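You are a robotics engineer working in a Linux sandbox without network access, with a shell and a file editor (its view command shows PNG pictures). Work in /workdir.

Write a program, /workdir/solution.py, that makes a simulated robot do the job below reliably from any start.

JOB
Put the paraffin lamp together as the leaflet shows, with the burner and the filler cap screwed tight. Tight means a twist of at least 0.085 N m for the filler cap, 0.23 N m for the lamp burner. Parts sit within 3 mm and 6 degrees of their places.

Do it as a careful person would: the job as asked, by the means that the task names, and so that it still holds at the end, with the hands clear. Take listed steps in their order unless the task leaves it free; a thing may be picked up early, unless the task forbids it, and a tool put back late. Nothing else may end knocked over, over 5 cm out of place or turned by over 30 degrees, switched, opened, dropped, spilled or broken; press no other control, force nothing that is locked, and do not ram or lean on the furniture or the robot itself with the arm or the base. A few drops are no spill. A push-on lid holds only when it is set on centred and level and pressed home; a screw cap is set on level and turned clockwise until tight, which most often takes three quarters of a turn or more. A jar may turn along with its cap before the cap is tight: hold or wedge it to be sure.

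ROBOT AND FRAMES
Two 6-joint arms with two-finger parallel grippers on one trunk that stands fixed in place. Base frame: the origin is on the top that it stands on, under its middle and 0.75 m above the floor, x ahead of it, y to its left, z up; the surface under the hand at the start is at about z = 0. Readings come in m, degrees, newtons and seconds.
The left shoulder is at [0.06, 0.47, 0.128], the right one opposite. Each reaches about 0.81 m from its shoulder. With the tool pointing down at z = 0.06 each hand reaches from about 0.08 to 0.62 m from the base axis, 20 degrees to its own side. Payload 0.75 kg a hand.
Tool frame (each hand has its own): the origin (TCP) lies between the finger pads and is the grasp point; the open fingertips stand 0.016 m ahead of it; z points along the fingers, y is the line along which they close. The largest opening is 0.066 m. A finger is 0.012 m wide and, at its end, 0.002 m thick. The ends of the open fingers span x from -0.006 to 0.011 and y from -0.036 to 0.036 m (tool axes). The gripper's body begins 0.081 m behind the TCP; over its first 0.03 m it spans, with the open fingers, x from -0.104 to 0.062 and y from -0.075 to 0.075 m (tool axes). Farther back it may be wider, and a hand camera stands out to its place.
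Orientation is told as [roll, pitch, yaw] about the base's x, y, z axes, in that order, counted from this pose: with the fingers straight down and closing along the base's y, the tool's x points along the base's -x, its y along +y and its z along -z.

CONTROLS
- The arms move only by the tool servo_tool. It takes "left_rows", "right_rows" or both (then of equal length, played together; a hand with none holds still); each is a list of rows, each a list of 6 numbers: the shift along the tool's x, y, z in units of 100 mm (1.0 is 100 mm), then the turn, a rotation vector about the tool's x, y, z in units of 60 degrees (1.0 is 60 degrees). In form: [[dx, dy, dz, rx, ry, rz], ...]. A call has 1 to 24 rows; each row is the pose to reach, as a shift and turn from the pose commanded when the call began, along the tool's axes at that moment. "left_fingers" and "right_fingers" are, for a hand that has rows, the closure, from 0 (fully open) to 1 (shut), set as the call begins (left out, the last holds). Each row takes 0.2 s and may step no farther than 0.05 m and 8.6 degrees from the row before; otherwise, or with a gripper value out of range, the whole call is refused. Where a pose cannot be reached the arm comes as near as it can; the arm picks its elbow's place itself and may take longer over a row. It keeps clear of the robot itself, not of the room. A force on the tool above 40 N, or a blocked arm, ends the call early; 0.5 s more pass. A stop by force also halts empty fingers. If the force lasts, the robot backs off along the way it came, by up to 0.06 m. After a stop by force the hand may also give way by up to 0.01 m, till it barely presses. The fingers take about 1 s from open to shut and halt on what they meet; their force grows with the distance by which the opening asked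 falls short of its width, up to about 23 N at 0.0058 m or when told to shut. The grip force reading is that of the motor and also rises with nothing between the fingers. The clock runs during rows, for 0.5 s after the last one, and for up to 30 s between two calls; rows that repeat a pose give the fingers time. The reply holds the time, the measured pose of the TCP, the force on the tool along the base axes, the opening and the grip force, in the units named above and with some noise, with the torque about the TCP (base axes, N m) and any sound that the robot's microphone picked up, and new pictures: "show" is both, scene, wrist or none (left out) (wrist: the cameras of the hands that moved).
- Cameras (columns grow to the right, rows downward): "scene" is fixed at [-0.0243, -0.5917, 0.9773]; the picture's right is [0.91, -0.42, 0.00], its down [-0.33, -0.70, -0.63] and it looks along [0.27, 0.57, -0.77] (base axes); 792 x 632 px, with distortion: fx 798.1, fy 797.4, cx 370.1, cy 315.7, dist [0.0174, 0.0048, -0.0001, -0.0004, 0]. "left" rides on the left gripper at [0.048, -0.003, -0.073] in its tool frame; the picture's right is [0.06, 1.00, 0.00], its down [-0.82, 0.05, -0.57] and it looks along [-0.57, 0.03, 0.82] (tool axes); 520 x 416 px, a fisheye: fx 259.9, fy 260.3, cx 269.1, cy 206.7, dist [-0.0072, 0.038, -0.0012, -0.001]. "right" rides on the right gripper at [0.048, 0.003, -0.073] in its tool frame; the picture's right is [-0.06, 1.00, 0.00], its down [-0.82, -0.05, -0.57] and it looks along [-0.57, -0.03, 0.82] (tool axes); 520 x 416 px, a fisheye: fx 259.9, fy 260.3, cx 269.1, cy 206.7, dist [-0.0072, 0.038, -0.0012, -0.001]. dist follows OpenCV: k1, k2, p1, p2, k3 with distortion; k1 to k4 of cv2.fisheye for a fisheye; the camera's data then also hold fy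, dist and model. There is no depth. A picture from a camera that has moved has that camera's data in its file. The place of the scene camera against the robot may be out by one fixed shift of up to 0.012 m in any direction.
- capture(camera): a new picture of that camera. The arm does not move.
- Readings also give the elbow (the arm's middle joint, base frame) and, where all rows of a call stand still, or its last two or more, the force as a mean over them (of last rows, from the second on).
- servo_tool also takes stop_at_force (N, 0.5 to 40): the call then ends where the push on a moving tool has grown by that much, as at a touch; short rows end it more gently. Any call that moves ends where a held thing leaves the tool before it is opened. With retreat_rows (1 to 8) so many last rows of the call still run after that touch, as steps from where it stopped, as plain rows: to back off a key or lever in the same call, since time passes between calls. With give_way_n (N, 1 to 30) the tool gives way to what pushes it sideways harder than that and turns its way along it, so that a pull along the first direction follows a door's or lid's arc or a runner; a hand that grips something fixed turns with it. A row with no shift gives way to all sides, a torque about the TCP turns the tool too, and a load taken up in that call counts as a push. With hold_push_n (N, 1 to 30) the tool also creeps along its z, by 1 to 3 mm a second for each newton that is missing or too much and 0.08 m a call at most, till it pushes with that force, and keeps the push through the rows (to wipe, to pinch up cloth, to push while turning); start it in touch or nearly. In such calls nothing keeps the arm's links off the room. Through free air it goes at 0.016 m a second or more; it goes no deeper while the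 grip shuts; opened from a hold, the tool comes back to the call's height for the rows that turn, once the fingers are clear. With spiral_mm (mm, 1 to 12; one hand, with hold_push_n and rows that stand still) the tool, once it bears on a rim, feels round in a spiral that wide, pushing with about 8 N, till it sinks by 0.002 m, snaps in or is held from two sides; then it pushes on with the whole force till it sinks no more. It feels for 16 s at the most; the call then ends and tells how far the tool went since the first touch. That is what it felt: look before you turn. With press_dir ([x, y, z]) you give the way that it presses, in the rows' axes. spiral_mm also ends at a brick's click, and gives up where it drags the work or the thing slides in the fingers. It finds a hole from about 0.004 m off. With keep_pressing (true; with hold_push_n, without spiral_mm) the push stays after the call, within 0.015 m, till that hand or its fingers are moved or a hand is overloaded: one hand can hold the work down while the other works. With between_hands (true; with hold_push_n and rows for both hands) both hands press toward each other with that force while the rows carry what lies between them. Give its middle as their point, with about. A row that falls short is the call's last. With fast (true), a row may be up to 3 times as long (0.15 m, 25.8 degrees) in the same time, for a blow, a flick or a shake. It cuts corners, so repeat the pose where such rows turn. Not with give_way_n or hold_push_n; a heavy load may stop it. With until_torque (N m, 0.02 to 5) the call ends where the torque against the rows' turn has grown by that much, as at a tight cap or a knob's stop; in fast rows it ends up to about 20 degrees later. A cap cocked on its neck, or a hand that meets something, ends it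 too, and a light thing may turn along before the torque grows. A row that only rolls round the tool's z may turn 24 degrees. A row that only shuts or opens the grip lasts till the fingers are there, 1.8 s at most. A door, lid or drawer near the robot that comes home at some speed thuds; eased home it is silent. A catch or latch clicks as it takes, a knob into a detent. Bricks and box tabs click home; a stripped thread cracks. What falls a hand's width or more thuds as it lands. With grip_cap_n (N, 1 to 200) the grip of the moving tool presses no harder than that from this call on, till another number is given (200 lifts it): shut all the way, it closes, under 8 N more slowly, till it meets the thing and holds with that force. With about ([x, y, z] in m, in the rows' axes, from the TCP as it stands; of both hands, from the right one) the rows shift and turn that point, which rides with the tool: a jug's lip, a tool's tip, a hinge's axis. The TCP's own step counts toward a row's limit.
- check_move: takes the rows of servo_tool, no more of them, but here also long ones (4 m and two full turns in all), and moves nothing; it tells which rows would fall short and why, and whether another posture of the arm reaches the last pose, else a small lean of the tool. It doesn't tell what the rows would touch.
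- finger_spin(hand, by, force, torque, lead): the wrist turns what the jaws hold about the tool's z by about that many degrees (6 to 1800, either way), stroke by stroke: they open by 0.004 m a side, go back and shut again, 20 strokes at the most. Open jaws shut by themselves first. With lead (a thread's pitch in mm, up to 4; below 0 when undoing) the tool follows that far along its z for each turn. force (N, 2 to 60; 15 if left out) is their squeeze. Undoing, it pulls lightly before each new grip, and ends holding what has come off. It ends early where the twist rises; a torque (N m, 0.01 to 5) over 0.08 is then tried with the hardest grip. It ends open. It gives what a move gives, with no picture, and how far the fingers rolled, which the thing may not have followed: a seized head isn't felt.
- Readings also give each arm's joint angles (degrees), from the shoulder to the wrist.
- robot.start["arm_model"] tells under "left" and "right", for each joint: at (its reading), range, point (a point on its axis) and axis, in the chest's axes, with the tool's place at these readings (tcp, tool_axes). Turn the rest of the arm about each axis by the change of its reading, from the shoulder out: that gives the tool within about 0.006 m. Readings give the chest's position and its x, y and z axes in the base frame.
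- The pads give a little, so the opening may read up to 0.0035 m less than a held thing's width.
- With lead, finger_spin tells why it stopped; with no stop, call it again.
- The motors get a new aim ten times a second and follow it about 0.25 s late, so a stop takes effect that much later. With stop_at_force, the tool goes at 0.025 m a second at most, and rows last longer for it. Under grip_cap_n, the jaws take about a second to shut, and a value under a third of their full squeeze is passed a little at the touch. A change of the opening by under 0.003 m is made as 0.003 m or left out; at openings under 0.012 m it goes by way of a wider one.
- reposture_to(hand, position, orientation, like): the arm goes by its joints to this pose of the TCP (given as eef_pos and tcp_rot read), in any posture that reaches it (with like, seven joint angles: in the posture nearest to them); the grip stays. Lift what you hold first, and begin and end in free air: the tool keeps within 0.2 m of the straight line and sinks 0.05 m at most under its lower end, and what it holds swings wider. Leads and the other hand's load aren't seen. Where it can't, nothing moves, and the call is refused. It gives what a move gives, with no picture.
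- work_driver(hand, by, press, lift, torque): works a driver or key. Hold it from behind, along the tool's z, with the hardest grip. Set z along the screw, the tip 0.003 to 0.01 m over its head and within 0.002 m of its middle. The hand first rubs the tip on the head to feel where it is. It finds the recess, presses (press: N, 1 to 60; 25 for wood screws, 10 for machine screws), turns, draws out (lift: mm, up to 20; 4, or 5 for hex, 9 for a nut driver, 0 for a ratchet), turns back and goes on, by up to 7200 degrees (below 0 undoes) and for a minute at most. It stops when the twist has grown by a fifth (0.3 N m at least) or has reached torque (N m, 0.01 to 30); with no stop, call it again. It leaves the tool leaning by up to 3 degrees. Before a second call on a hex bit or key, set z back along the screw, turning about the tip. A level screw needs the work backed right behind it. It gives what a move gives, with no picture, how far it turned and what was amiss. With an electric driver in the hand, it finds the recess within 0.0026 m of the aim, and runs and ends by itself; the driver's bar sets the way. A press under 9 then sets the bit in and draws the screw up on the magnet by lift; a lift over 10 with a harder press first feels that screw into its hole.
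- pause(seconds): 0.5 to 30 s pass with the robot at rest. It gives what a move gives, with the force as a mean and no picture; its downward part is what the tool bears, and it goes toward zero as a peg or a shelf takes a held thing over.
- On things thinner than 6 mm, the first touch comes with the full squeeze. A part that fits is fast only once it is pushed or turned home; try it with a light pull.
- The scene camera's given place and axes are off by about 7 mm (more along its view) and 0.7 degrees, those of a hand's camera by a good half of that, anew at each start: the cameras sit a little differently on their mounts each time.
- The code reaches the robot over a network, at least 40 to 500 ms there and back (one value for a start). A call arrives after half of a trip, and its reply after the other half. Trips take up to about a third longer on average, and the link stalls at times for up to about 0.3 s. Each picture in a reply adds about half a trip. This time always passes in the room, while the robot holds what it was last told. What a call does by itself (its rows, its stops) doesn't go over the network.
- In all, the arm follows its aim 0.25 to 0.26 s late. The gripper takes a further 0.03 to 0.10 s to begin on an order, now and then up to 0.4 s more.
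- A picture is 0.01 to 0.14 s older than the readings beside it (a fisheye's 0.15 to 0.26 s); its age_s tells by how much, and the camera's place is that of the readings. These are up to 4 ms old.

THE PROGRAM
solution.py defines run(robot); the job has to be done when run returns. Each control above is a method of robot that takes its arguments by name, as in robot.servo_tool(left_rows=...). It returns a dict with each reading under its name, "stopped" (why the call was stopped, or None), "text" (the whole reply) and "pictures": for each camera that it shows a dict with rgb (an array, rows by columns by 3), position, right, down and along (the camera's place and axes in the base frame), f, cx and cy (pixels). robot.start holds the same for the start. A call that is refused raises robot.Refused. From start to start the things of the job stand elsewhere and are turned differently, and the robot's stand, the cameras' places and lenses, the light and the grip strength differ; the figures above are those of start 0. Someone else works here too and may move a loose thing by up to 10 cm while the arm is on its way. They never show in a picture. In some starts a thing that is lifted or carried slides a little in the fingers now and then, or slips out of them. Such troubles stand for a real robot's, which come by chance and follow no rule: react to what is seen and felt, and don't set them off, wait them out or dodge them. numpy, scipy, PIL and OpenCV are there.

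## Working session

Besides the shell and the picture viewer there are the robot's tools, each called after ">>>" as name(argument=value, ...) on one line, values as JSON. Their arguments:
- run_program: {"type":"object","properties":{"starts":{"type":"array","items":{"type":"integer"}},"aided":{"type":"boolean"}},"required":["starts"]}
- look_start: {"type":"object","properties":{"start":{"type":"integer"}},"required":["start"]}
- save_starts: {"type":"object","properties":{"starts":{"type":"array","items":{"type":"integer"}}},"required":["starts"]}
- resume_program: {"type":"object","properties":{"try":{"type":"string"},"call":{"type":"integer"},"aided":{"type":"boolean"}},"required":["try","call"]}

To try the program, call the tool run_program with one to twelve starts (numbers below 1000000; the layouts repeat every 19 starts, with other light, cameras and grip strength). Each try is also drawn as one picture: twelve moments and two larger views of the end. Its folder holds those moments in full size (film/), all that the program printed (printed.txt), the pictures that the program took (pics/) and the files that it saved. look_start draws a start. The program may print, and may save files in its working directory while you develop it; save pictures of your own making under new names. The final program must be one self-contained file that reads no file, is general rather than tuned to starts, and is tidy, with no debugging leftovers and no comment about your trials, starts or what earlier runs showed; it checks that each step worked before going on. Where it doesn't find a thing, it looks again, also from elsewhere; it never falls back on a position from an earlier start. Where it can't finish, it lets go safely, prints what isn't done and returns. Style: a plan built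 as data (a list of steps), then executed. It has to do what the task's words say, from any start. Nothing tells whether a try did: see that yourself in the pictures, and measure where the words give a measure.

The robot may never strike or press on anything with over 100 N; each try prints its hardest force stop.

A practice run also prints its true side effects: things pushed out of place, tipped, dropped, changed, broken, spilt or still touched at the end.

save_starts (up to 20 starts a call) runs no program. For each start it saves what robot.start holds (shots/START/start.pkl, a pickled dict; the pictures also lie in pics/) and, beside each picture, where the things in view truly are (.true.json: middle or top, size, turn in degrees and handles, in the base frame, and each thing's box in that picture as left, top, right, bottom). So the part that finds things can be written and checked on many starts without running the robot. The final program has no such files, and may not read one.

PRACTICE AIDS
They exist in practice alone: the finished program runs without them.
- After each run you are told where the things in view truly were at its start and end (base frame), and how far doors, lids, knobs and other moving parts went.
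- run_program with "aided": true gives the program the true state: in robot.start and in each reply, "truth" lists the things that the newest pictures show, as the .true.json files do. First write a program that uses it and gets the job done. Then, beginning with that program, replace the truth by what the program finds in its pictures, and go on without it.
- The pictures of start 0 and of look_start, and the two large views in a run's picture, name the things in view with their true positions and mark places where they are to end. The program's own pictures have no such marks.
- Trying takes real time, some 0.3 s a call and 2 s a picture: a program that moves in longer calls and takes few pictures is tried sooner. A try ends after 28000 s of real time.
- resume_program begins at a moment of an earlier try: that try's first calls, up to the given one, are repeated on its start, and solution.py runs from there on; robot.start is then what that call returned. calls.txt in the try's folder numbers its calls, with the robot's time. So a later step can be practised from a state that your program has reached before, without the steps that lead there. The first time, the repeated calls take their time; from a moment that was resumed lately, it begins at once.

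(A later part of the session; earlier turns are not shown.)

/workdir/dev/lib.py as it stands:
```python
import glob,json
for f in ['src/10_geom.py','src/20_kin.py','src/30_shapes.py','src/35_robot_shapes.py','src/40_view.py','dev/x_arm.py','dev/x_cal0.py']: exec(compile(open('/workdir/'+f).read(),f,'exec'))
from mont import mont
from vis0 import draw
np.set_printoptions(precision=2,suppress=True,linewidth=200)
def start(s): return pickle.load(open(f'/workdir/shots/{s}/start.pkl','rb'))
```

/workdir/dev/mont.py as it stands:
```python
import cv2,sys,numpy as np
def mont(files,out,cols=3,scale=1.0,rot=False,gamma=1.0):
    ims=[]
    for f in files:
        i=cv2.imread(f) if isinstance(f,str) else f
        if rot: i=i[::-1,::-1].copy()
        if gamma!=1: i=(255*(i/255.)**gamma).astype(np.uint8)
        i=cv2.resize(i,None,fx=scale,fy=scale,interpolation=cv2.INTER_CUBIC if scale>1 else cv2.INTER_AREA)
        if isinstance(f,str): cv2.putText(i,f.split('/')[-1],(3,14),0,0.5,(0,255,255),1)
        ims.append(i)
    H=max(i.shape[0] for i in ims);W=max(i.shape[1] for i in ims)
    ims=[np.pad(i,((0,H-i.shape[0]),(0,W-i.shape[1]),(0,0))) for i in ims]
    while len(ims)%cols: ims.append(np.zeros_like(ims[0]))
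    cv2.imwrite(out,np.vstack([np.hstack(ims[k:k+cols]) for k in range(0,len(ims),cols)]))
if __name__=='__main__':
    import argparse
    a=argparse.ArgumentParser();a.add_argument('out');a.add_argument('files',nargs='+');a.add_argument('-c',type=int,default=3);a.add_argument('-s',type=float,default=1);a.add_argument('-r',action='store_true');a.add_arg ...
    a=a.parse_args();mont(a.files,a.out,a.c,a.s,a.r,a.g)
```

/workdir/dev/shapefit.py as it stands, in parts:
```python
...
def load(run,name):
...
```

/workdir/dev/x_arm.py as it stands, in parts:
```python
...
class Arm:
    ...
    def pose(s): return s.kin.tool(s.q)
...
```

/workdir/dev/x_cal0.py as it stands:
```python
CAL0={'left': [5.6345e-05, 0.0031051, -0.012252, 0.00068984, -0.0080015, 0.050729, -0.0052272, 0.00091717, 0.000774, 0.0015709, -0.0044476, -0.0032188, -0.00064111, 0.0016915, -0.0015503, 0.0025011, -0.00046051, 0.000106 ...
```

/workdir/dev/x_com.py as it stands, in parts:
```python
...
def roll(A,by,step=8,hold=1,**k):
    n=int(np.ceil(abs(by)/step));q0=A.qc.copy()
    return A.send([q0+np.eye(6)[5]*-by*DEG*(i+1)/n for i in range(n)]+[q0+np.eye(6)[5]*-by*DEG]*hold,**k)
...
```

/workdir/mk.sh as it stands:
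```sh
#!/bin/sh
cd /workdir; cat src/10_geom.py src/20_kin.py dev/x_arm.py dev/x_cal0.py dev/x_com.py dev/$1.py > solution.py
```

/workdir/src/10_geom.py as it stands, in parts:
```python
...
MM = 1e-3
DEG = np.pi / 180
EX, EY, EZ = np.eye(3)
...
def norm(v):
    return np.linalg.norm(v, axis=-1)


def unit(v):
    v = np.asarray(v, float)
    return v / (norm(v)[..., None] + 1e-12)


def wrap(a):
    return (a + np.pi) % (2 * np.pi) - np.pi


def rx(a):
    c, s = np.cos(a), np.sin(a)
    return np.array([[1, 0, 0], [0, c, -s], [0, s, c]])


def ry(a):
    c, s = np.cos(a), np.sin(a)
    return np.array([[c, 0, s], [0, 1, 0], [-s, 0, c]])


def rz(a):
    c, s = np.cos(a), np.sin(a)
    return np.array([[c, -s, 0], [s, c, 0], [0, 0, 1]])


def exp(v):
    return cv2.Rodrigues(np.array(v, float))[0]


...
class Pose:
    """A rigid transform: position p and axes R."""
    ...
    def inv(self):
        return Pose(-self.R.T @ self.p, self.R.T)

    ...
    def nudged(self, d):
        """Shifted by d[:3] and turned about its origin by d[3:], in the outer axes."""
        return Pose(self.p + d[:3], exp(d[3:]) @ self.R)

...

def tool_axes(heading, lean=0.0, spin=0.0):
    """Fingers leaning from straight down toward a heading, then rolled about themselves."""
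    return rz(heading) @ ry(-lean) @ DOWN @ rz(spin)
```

View /workdir/tmp/a.png

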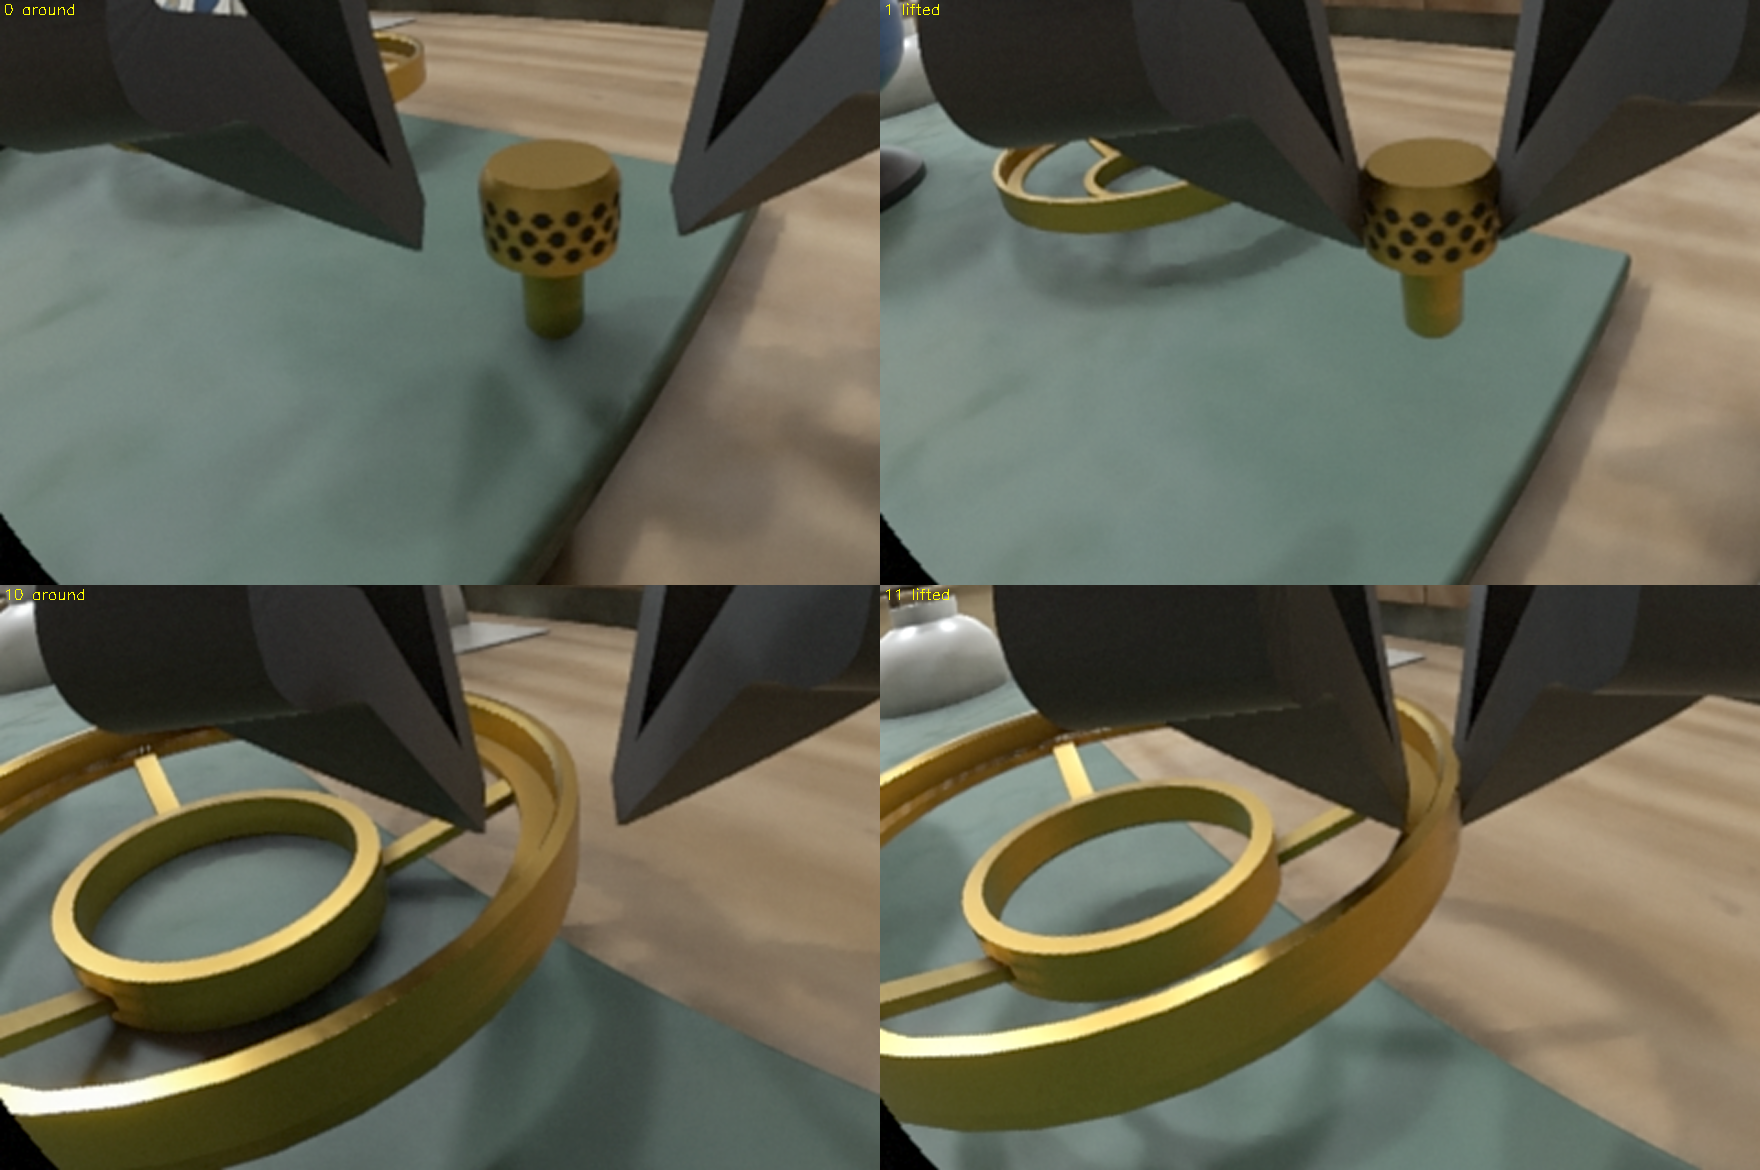

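```bash
cd /workdir && mkdir -p old && cp -r src old/src1 && sed -i "s#src/10_geom.py src/20_kin.py#old/src1/10_geom.py old/src1/20_kin.py#" mk.sh && sed -i "s#'src/#'old/src1/#g" dev/lib.py
cat > src/20_kin.py <<'EOF'


# ---------------------------------------------------------------- arm kinematics

UPPER_ARM = np.array([0.05955, 0.0, 0.3])
FOREARM, HAND = 0.3, 0.1997
LOW = np.array([-170, -98, 32, -168, -99, -170]) * DEG
HIGH = np.array([170, 64, 172, 168, 121, 170]) * DEG


class Kinematics:
    """One arm as it is read, and as it truly stands once its errors are estimated.

    The errors are: 6 joint offsets, the base's shift (3) and tilt (2), the camera's shift (3)
    and turn (3) on its mount, 4 sags under gravity, 4 link lengths, and a shift (3) and
    turn (3) of the tool that hold only near the present posture.
    """

    SPREAD = np.r_[np.array([1.5, 1.2, 1.2, 2, 2, 3.5]) * DEG, 6 * MM, 6 * MM, 3 * MM,
                   0.3 * DEG, 0.3 * DEG, [3.5 * MM] * 3, [0.3 * DEG] * 3,
                   np.array([0.08, 0.12, 0.4, 0.4]) * DEG, [0.7 * MM] * 4, [0.6 * MM] * 3, [0.15 * DEG] * 3]
    PASSING = slice(25, 31)

    def __init__(self, shoulder, signs, mount):
        self.shoulder, self.signs, self.mount = shoulder, signs, mount
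        self.errors = np.zeros(len(self.SPREAD))

    def nudge(self, step):
        self.errors = self.errors + step

    def chain(self, q, e=np.zeros(len(SPREAD))):
        """The tool's pose, and a point on and the direction of each joint's axis."""
        q = q * self.signs
        A = rx(e[9]) @ ry(e[10]) @ rz(q[0])
        B = A @ ry(q[1])
        C = B @ ry(q[2])
        D = C @ rz(q[3])
        E = D @ ry(q[4])
        base = self.shoulder + e[6:9]
        elbow = base + B @ (UPPER_ARM + [e[21], 0, e[22]])
        wrist = elbow + C[:, 2] * (FOREARM + e[23])
        axes = np.array([A[:, 2], B[:, 1], C[:, 1], D[:, 2], E[:, 1], E[:, 2]])
        return (Pose(wrist + E[:, 2] * (HAND + e[24]), E @ rz(q[5])),
                np.array([base, base, elbow, wrist, wrist, wrist]), axes * self.signs[:, None])

    def read(self, q):
        return self.chain(q)[0]

    def gravity(self, q):
        """Rough torque of the arm's weight on each joint."""
        tool, at, axes = self.chain(q)
        torque = np.zeros(6)
        for mass, centre, last in ((0.8, (at[1] + at[2]) / 2, 2), (0.75, (at[2] + at[3]) / 2, 3),
                                   (1.0, (at[3] + tool.p) / 2, 6)):
            arm = centre - at[:last]
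            torque[:last] += 9.81 * mass * (arm[:, 0] * axes[:last, 1] - arm[:, 1] * axes[:last, 0])
        return torque

    def true_chain(self, q):
        e = self.errors
        tool, at, axes = self.chain(q + e[:6] + np.r_[0, e[17:21], 0] * self.gravity(q), e)
        return tool.nudged(e[self.PASSING]), at, axes

    def tool(self, q):
        return self.true_chain(q)[0]

    def tool_motion(self, q):
        """The tool's true pose, and how it shifts and turns with each error."""
        tool, at, axes = self.true_chain(q)
        J = np.zeros((6, len(self.errors)))
        J[:3, :6], J[3:, :6] = np.cross(axes, tool.p - at).T, axes.T
        J[:3, 6:9] = np.eye(3)
        J[:3, 9:11], J[3:, 9:11] = np.cross([EX, EY], tool.p - at[0]).T, np.eye(3)[:, :2]
        J[:, 17:21] = J[:, 1:5] * self.gravity(q)[1:5]
        link = rz(q[0] * self.signs[0]) @ ry(q[1])
        J[:3, 21:25] = np.c_[link[:, 0], link[:, 2], unit(at[3] - at[2]), tool.z]
        J[:, self.PASSING] = np.eye(6)
        return tool, J

    def camera_mount(self):
        return self.mount.nudged(self.errors[11:17])

    def camera_motion(self, q):
        tool, J = self.tool_motion(q)
        camera = tool * self.camera_mount()
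        J = carried(J, camera.p - tool.p)
        J[:3, 11:14] = J[3:, 14:17] = tool.R
        return camera, J

    def solve_read(self, pose, near):
        """Joint readings at which the tool reads as this pose, or None."""
        w = pose.p - pose.z * HAND - self.shoulder
        reach, upper = np.hypot(w[0], w[1]), norm(UPPER_ARM)
        c = (w @ w - upper ** 2 - FOREARM ** 2) / (2 * upper * FOREARM)
        if abs(c) >= 1:
            return None
        bend, crank = np.arccos(c), np.arctan2(UPPER_ARM[0], UPPER_ARM[2])
        q0 = np.arctan2(w[1], w[0])
        q1 = np.arctan2(reach, w[2]) - crank - np.arctan2(FOREARM * np.sin(bend), upper + FOREARM * c)
        M = (rz(q0) @ ry(q1 + bend + crank)).T @ pose.R
        q3, q4, q5 = (np.arctan2(M[1, 2], M[0, 2]), np.arccos(np.clip(M[2, 2], -1, 1)),
                      np.arctan2(M[2, 1], -M[2, 0]))
        both = np.array([[q0, q1, bend + crank, q3, q4, q5],
                         [q0, q1, bend + crank, wrap(q3 + np.pi), -q4, wrap(q5 + np.pi)]]) * self.signs
        return both[np.argmin(np.abs(both - near)[:, 3:5].sum(1))]

    def solve(self, pose, near, slack=0.0):
        """Joint readings that truly put the tool at this pose, or None beyond the limits."""
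        q = self.solve_read(pose, near)
        for _ in range(4):
            if q is None:
                return None
            tool = self.tool(q)
            if norm(tool.p - pose.p) + 0.1 * np.abs(tool.R - pose.R).max() < 0.05 * MM:
                break
            q = self.solve_read(pose * tool.inv() * self.read(q), q)
        if q is None or np.any(q < LOW - slack) or np.any(q > HIGH + slack):
            return None
        return q
EOF
python3 - <<'EOF'
s=open('/workdir/src/10_geom.py').read()
s=s.replace('''def tool_axes(''','''def carried(J, lever):
    """Shifts and turns (the columns of J) as they move a point at the end of a lever."""
    return np.vstack([J[:3] + np.cross(J[3:].T, lever).T, J[3:]])


def tool_axes(''')
s=s.replace("    return np.linalg.norm(v, axis=-1)","    return np.sqrt(np.square(v).sum(-1))")
open('/workdir/src/10_geom.py','w').write(s)
EOF
cat > src/30_shapes.py <<'EOF'


# ---------------------------------------------------------------- solids

class Lathe:
    """A solid of revolution about z; its outline (r, z in mm) runs anticlockwise."""

    def __init__(self, tint, outline, at=(0, 0, 0)):
        self.tint, self.at = tint, np.array(at) * MM
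        self.P = np.array(outline, float) * MM
        self.D = np.roll(self.P, -1, 0) - self.P
        self.N = unit(self.D[:, ::-1] * [1, -1])
        self.sharp = (self.N * np.roll(self.N, 1, 0)).sum(1) < np.cos(35 * DEG)
        (_, low), (radius, high) = self.P.min(0), self.P.max(0)
        self.middle, self.size = self.at + [0, 0, (low + high) / 2], np.hypot(radius, (high - low) / 2)
        self.table = None

    def hit(self, o, d, grow=0.0):
        """How far each ray from o goes before it meets the surface."""
        o = o - self.at
        (r0, z0), (dr, dz) = self.P.T, self.D.T
        dz = np.where(np.abs(dz) < 1e-5, 1e-5, dz)
        e, f = r0 + dr / dz * (o[2] - z0), dr / dz * d[:, 2:]
        a = d[:, :1] ** 2 + d[:, 1:2] ** 2 - f * f + 1e-18
        b = o[0] * d[:, :1] + o[1] * d[:, 1:2] - e * f
        disc = b * b - a * (o[0] ** 2 + o[1] ** 2 - e * e)
        root = np.sqrt(np.maximum(disc, 0))
        t = np.stack([-b - root, -b + root]) / a
        u = (o[2] + t * d[:, 2:] - z0) / dz
        return np.where((disc >= 0) & (u >= 0) & (u <= 1) & (t > 0), t, np.inf).min((0, 2))

    def edges(self, o, step):
        """Points and tangents of the creases and limbs that face an eye at o."""
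        o = o - self.at
        rho = max(np.hypot(o[0], o[1]), 1e-9)
        where, turn, limb = [], [], []
        for i in np.flatnonzero(self.P[:, 0] > 0):
            (r, z), N = self.P[i], self.N[[i - 1, i]]
            n = int(np.clip(2 * np.pi * r / step, 12, 160))
            a = (np.arange(n) + 0.5) * 2 * np.pi / n
            front = N[:, :1] * (rho * np.cos(a) - r) + N[:, 1:] * (o[2] - z) > 0
            a = a[(front[0] != front[1]) | (self.sharp[i] & (front[0] | (self.tint == "glass")))]
            where.append(np.full(len(a), float(i)))
            turn.append(a)
            limb.append(np.zeros(len(a), bool))
        for j in np.flatnonzero(self.N[:, 0] > 0.02):
            r, z = self.P[j]
            c = (r - self.N[j, 1] * (o[2] - z) / self.N[j, 0]) / rho
            if abs(c) < 1:
                n = int(max(1, norm(self.D[j]) * rho / np.hypot(rho, o[2] - z) / step))
                where.append(np.tile(j + (np.arange(n) + 0.5) / n, 2))
                turn.append(np.repeat([np.arccos(c), -np.arccos(c)], n))
                limb.append(np.ones(2 * n, bool))
        where, limb = np.concatenate(where), np.concatenate(limb)
        turn = np.concatenate(turn) + np.arctan2(o[1], o[0])
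        i = where.astype(int)
        (r, z), along = (self.P[i] + (where - i)[:, None] * self.D[i]).T, unit(self.D[i])
        c, s = np.cos(turn), np.sin(turn)
        T = np.where(limb[:, None], np.c_[along[:, 0] * c, along[:, 0] * s, along[:, 1]], np.c_[-s, c, 0 * c])
        return np.c_[r * c, r * s, z] + self.at, T

    def surface(self, step):
        points = []
        for p, d in zip(self.P, self.D):
            n = int(norm(d) / step) + 1
            for r, z in p + d * np.arange(n)[:, None] / n:
                a = np.linspace(0, 2 * np.pi, int(2 * np.pi * r / step + 0.9), endpoint=False)
                points.append(np.c_[r * np.cos(a), r * np.sin(a), z + 0 * a])
        return np.vstack(points) + self.at

    def distance(self, X):
        """Signed distance of points from the surface."""
        if self.table is None:
            r, z = np.meshgrid(np.arange(240) * 0.5 * MM, np.arange(-80, 420) * 0.5 * MM, indexing="ij")
            Q = np.stack([r, z], -1)[:, :, None] - self.P
            u = np.clip((Q * self.D).sum(-1) / (self.D ** 2).sum(1), 0, 1)
            gap = norm(Q - u[..., None] * self.D).min(-1)
            v = Q[..., 1] / np.where(self.D[:, 1] == 0, 1e-12, self.D[:, 1])
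            inside = ((v >= 0) & (v < 1) & (v * self.D[:, 0] > Q[..., 0])).sum(-1) % 2 == 1
            self.table = np.where(inside, -gap, gap)
        X = X - self.at
        cell = np.c_[np.hypot(X[:, 0], X[:, 1]), X[:, 2] + 40 * MM] / (0.5 * MM)
        i, j = np.clip(np.rint(cell), 0, np.array(self.table.shape) - 1).astype(int).T
        return self.table[i, j]


class Convex:
    """The convex hull of some corners (mm)."""

    def __init__(self, tint, corners):
        self.tint, self.corners = tint, np.array(corners, float) * MM
        self.hull = ConvexHull(self.corners)
        self.planes = np.unique(self.hull.equations.round(7), axis=0)
        self.middle = (self.corners.min(0) + self.corners.max(0)) / 2
        self.size = norm(self.corners - self.middle).max()

    def hit(self, o, d, grow=0.0):
        inside = grow - (self.planes[:, :3] @ o + self.planes[:, 3])
        rate = d @ self.planes[:, :3].T
        t = inside / np.where(np.abs(rate) < 1e-12, 1e-12, rate)
        enter = np.where(rate < 0, t, -np.inf).max(1)
        leave = np.where(rate < 0, np.inf, t).min(1)
        return np.where((enter < leave) & (enter > 0), enter, np.inf)

    def edges(self, o, step):
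        """Points and tangents of the silhouette, clockwise as the eye sees it."""
        front = self.hull.equations @ np.r_[o, 1] > 0
        lines = []
        for face, k in zip(*np.nonzero(front[:, None] & ~front[self.hull.neighbors])):
            a, b = self.corners[np.delete(self.hull.simplices[face], k)]
            lines.append((a, b) if np.cross(a - o, b - o) @ (self.middle - o) > 0 else (b, a))
        return along_lines(lines, step)

    def surface(self, step):
        points = []
        for a, b, c in self.corners[self.hull.simplices]:
            n = int(max(norm(b - a), norm(c - a), norm(c - b)) / step) + 1
            points += [a + (b - a) * i / n + (c - a) * j / n for i in range(n + 1) for j in range(n + 1 - i)]
        points = np.vstack([self.corners, points])
        thinned = points[np.unique(np.rint(points / step), axis=0, return_index=True)[1]]
        return np.unique(np.vstack([self.corners, thinned]), axis=0)

    def distance(self, X):
        return (X @ self.planes[:, :3].T + self.planes[:, 3]).max(1)


def box(xs, ys, zs, tint="robot"):
    return Convex(tint, [(x, y, z) for x in xs for y in ys for z in zs])


def tube(tint, inner, outer, low, high, at=(0, 0, 0)):
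    return Lathe(tint, [(inner, low), (outer, low), (outer, high), (inner, high)], at)


def along_lines(lines, step):
    X, T = [np.zeros((0, 3))], [np.zeros((0, 3))]
    for a, b in lines:
        n = int(norm(b - a) / step)
        X.append(np.linspace(a, b, n + 2)[1:-1])
        T.append(np.tile(unit(b - a), (n, 1)))
    return np.vstack(X), np.vstack(T)
EOF
cat > src/35_robot_shapes.py <<'EOF'


# ---------------------------------------------------------------- the robot's shape

FINGER = [(-2, 0, 15.5), (7.4, 0, 15.5), (-2, 2.7, 15.5), (7.4, 2.7, 15.5), (-24, 6, -43), (20.5, 6, -43),
          (-24, 27, -43), (20, 27, -43)]
KNUCKLE = [(x, y, z) for x, z in ((-24, -43), (20.5, -43), (-30, -60), (30, -54), (-24, -82), (24, -82))
           for y in (6, 28)]
FINGERS = [(side, Convex("robot", np.array(piece) * [1, side, 1])) for side in (-1, 1) for piece in (FINGER, KNUCKLE)]
FINGER_LINES = np.array([[(-2.0, 0, 15.5), (-25.9, 6.65, -50)], [(-2.0, 0, 15.5), (7.4, 0, 15.5)],
                         [(7.4, 2.65, 15.5), (15.7, 19.6, -25)]]) * MM
PADS = np.array([2.7, 0, 13]) * MM
WIDEST = 66.1 * MM
PALM = [box((-36, 34), (-75, 75), (-122, -81)), box((-106, -36), (-25, 25), (-140, -81)),
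        box((30, 64), (-16, 16), (-108, -79)), box((-36, 36), (-36, 36), (-225, -122))]
LINKS = [box((-30, 30), (-40, 40), (-35, 300)), box((-30, 80), (-45, 45), (0, 335)),
         box((-205, 105), (-105, 105), (-128, -105)), box((-65, 65), (-65, 65), (-105, 25))]
POST = [box((-50, 50), (-50, 50), (0, 85)),
        Convex("robot", [(x + back, y, z) for x in (-20, 20) for y in (-20, 20) for back, z in ((0, 85), (-150, 600))])]


def finger_solids(tool, opening):
    return [(solid, tool * Pose([0, side * opening / 2, 0])) for side, solid in FINGERS]


def link_solids(tool, at, axes):
    """Palm, forearm, upper arm and base, from the joints' points and axes."""
    y, fore, upper = axes[1], unit(at[3] - at[2]), unit(at[2] - at[1])
    upper = exp(y * -np.arctan2(UPPER_ARM[0], UPPER_ARM[2])) @ upper
    poses = [Pose(at[2], np.c_[np.cross(y, fore), y, fore]), Pose(at[1], np.c_[np.cross(y, upper), y, upper]),
             Pose(at[0]), Pose(at[0])]
    return [(solid, tool) for solid in PALM] + list(zip(LINKS, poses))
EOF
cat > dev/t14.py <<'EOF'
import glob,pickle,numpy as np,cv2
from mont import mont
P=[]
for s in (1,3,5,7,10,12,13,16,17):
    st=pickle.load(open(f'/workdir/shots/{s}/start.pkl','rb'));P.append(cv2.resize(st['pictures']['scene']['rgb'][...,::-1],(594,474),interpolation=cv2.INTER_AREA))
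mont(P,'tmp/a.png',3)
EOF
python3 dev/t14.py
```

```text
(no output)
```

View /workdir/tmp/a.png

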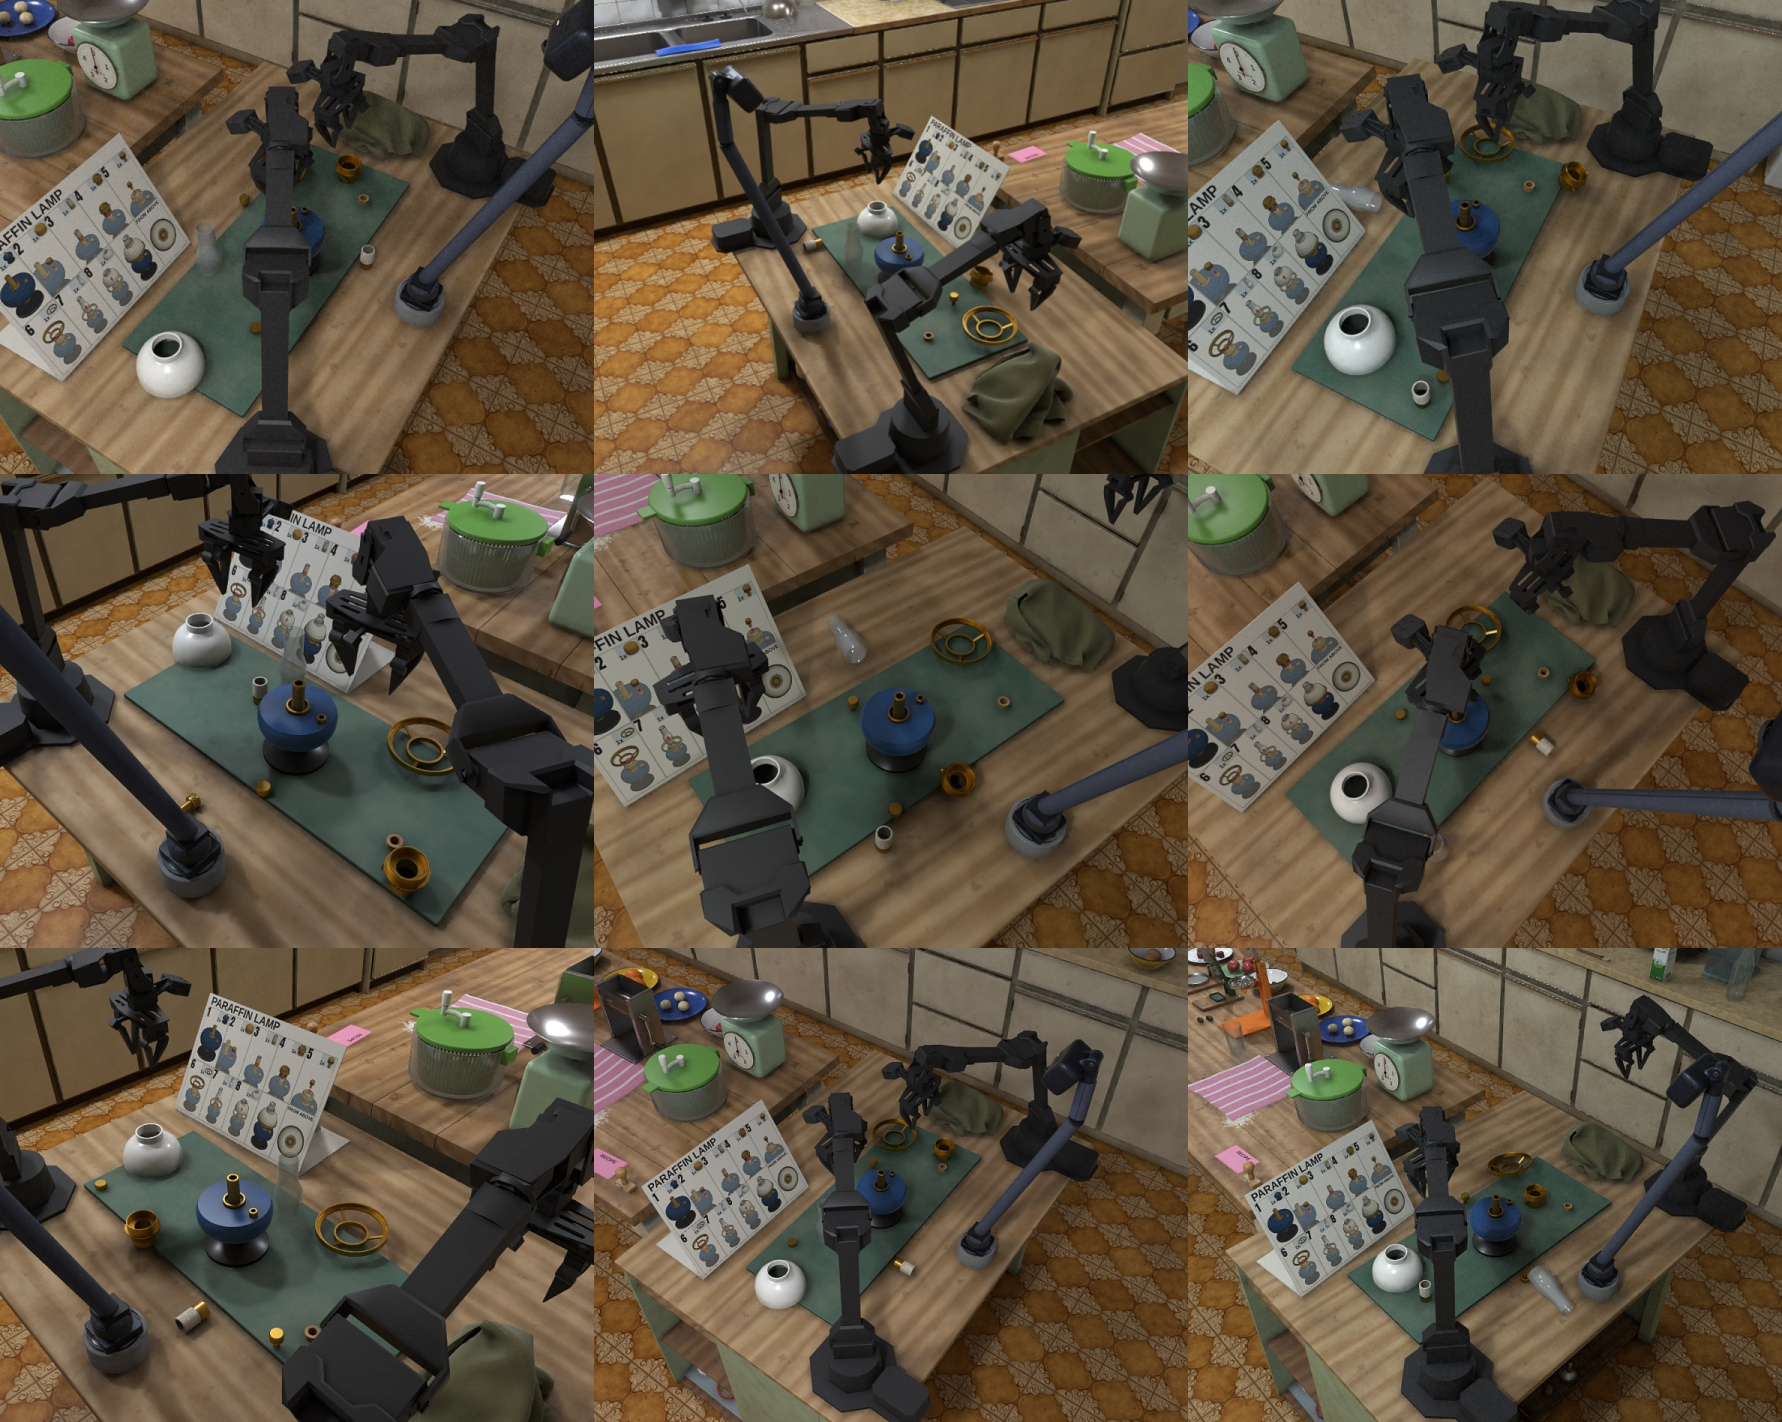

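```bash
cd /workdir; ls; ls src old/src1 dev; wc -l src/* dev/*.py
```

```text
dev
mk.sh
old
pics
runs
shots
show_truth.py
solution.py
src
start0
tmp
dev:
arm1.py
base0.py
edge.py
fitkin.py
kin.py
lib.py
mont.py
plot.py
shapefit.py
t1.py
t10.py
t11.py
t12.py
t13.py
t14.py
t2.py
t3.py
t4.py
t5.py
t6.py
t7.py
t8.py
t9.py
tags.py
vis0.py
x1.py
x2.py
x3.py
x_arm.py
x_cal0.py
x_com.py

old/src1:
10_geom.py
20_kin.py
30_shapes.py
35_robot_shapes.py
40_view.py

src:
10_geom.py
20_kin.py
30_shapes.py
35_robot_shapes.py
40_view.py
  105 src/10_geom.py
  119 src/20_kin.py
  141 src/30_shapes.py
   32 src/35_robot_shapes.py
  100 src/40_view.py
   34 dev/arm1.py
   26 dev/base0.py
   68 dev/edge.py
   13 dev/fitkin.py
   36 dev/kin.py
    6 dev/lib.py
   18 dev/mont.py
   18 dev/plot.py
   79 dev/shapefit.py
    8 dev/t1.py
   22 dev/t10.py
   46 dev/t11.py
   22 dev/t12.py
    7 dev/t13.py
    6 dev/t14.py
   17 dev/t2.py
   11 dev/t3.py
   11 dev/t4.py
    7 dev/t5.py
   65 dev/t6.py
   27 dev/t7.py
   30 dev/t8.py
   10 dev/t9.py
   11 dev/tags.py
   32 dev/vis0.py
   59 dev/x1.py
   13 dev/x2.py
   21 dev/x3.py
   66 dev/x_arm.py
    1 dev/x_cal0.py
   55 dev/x_com.py
 1342 total
```

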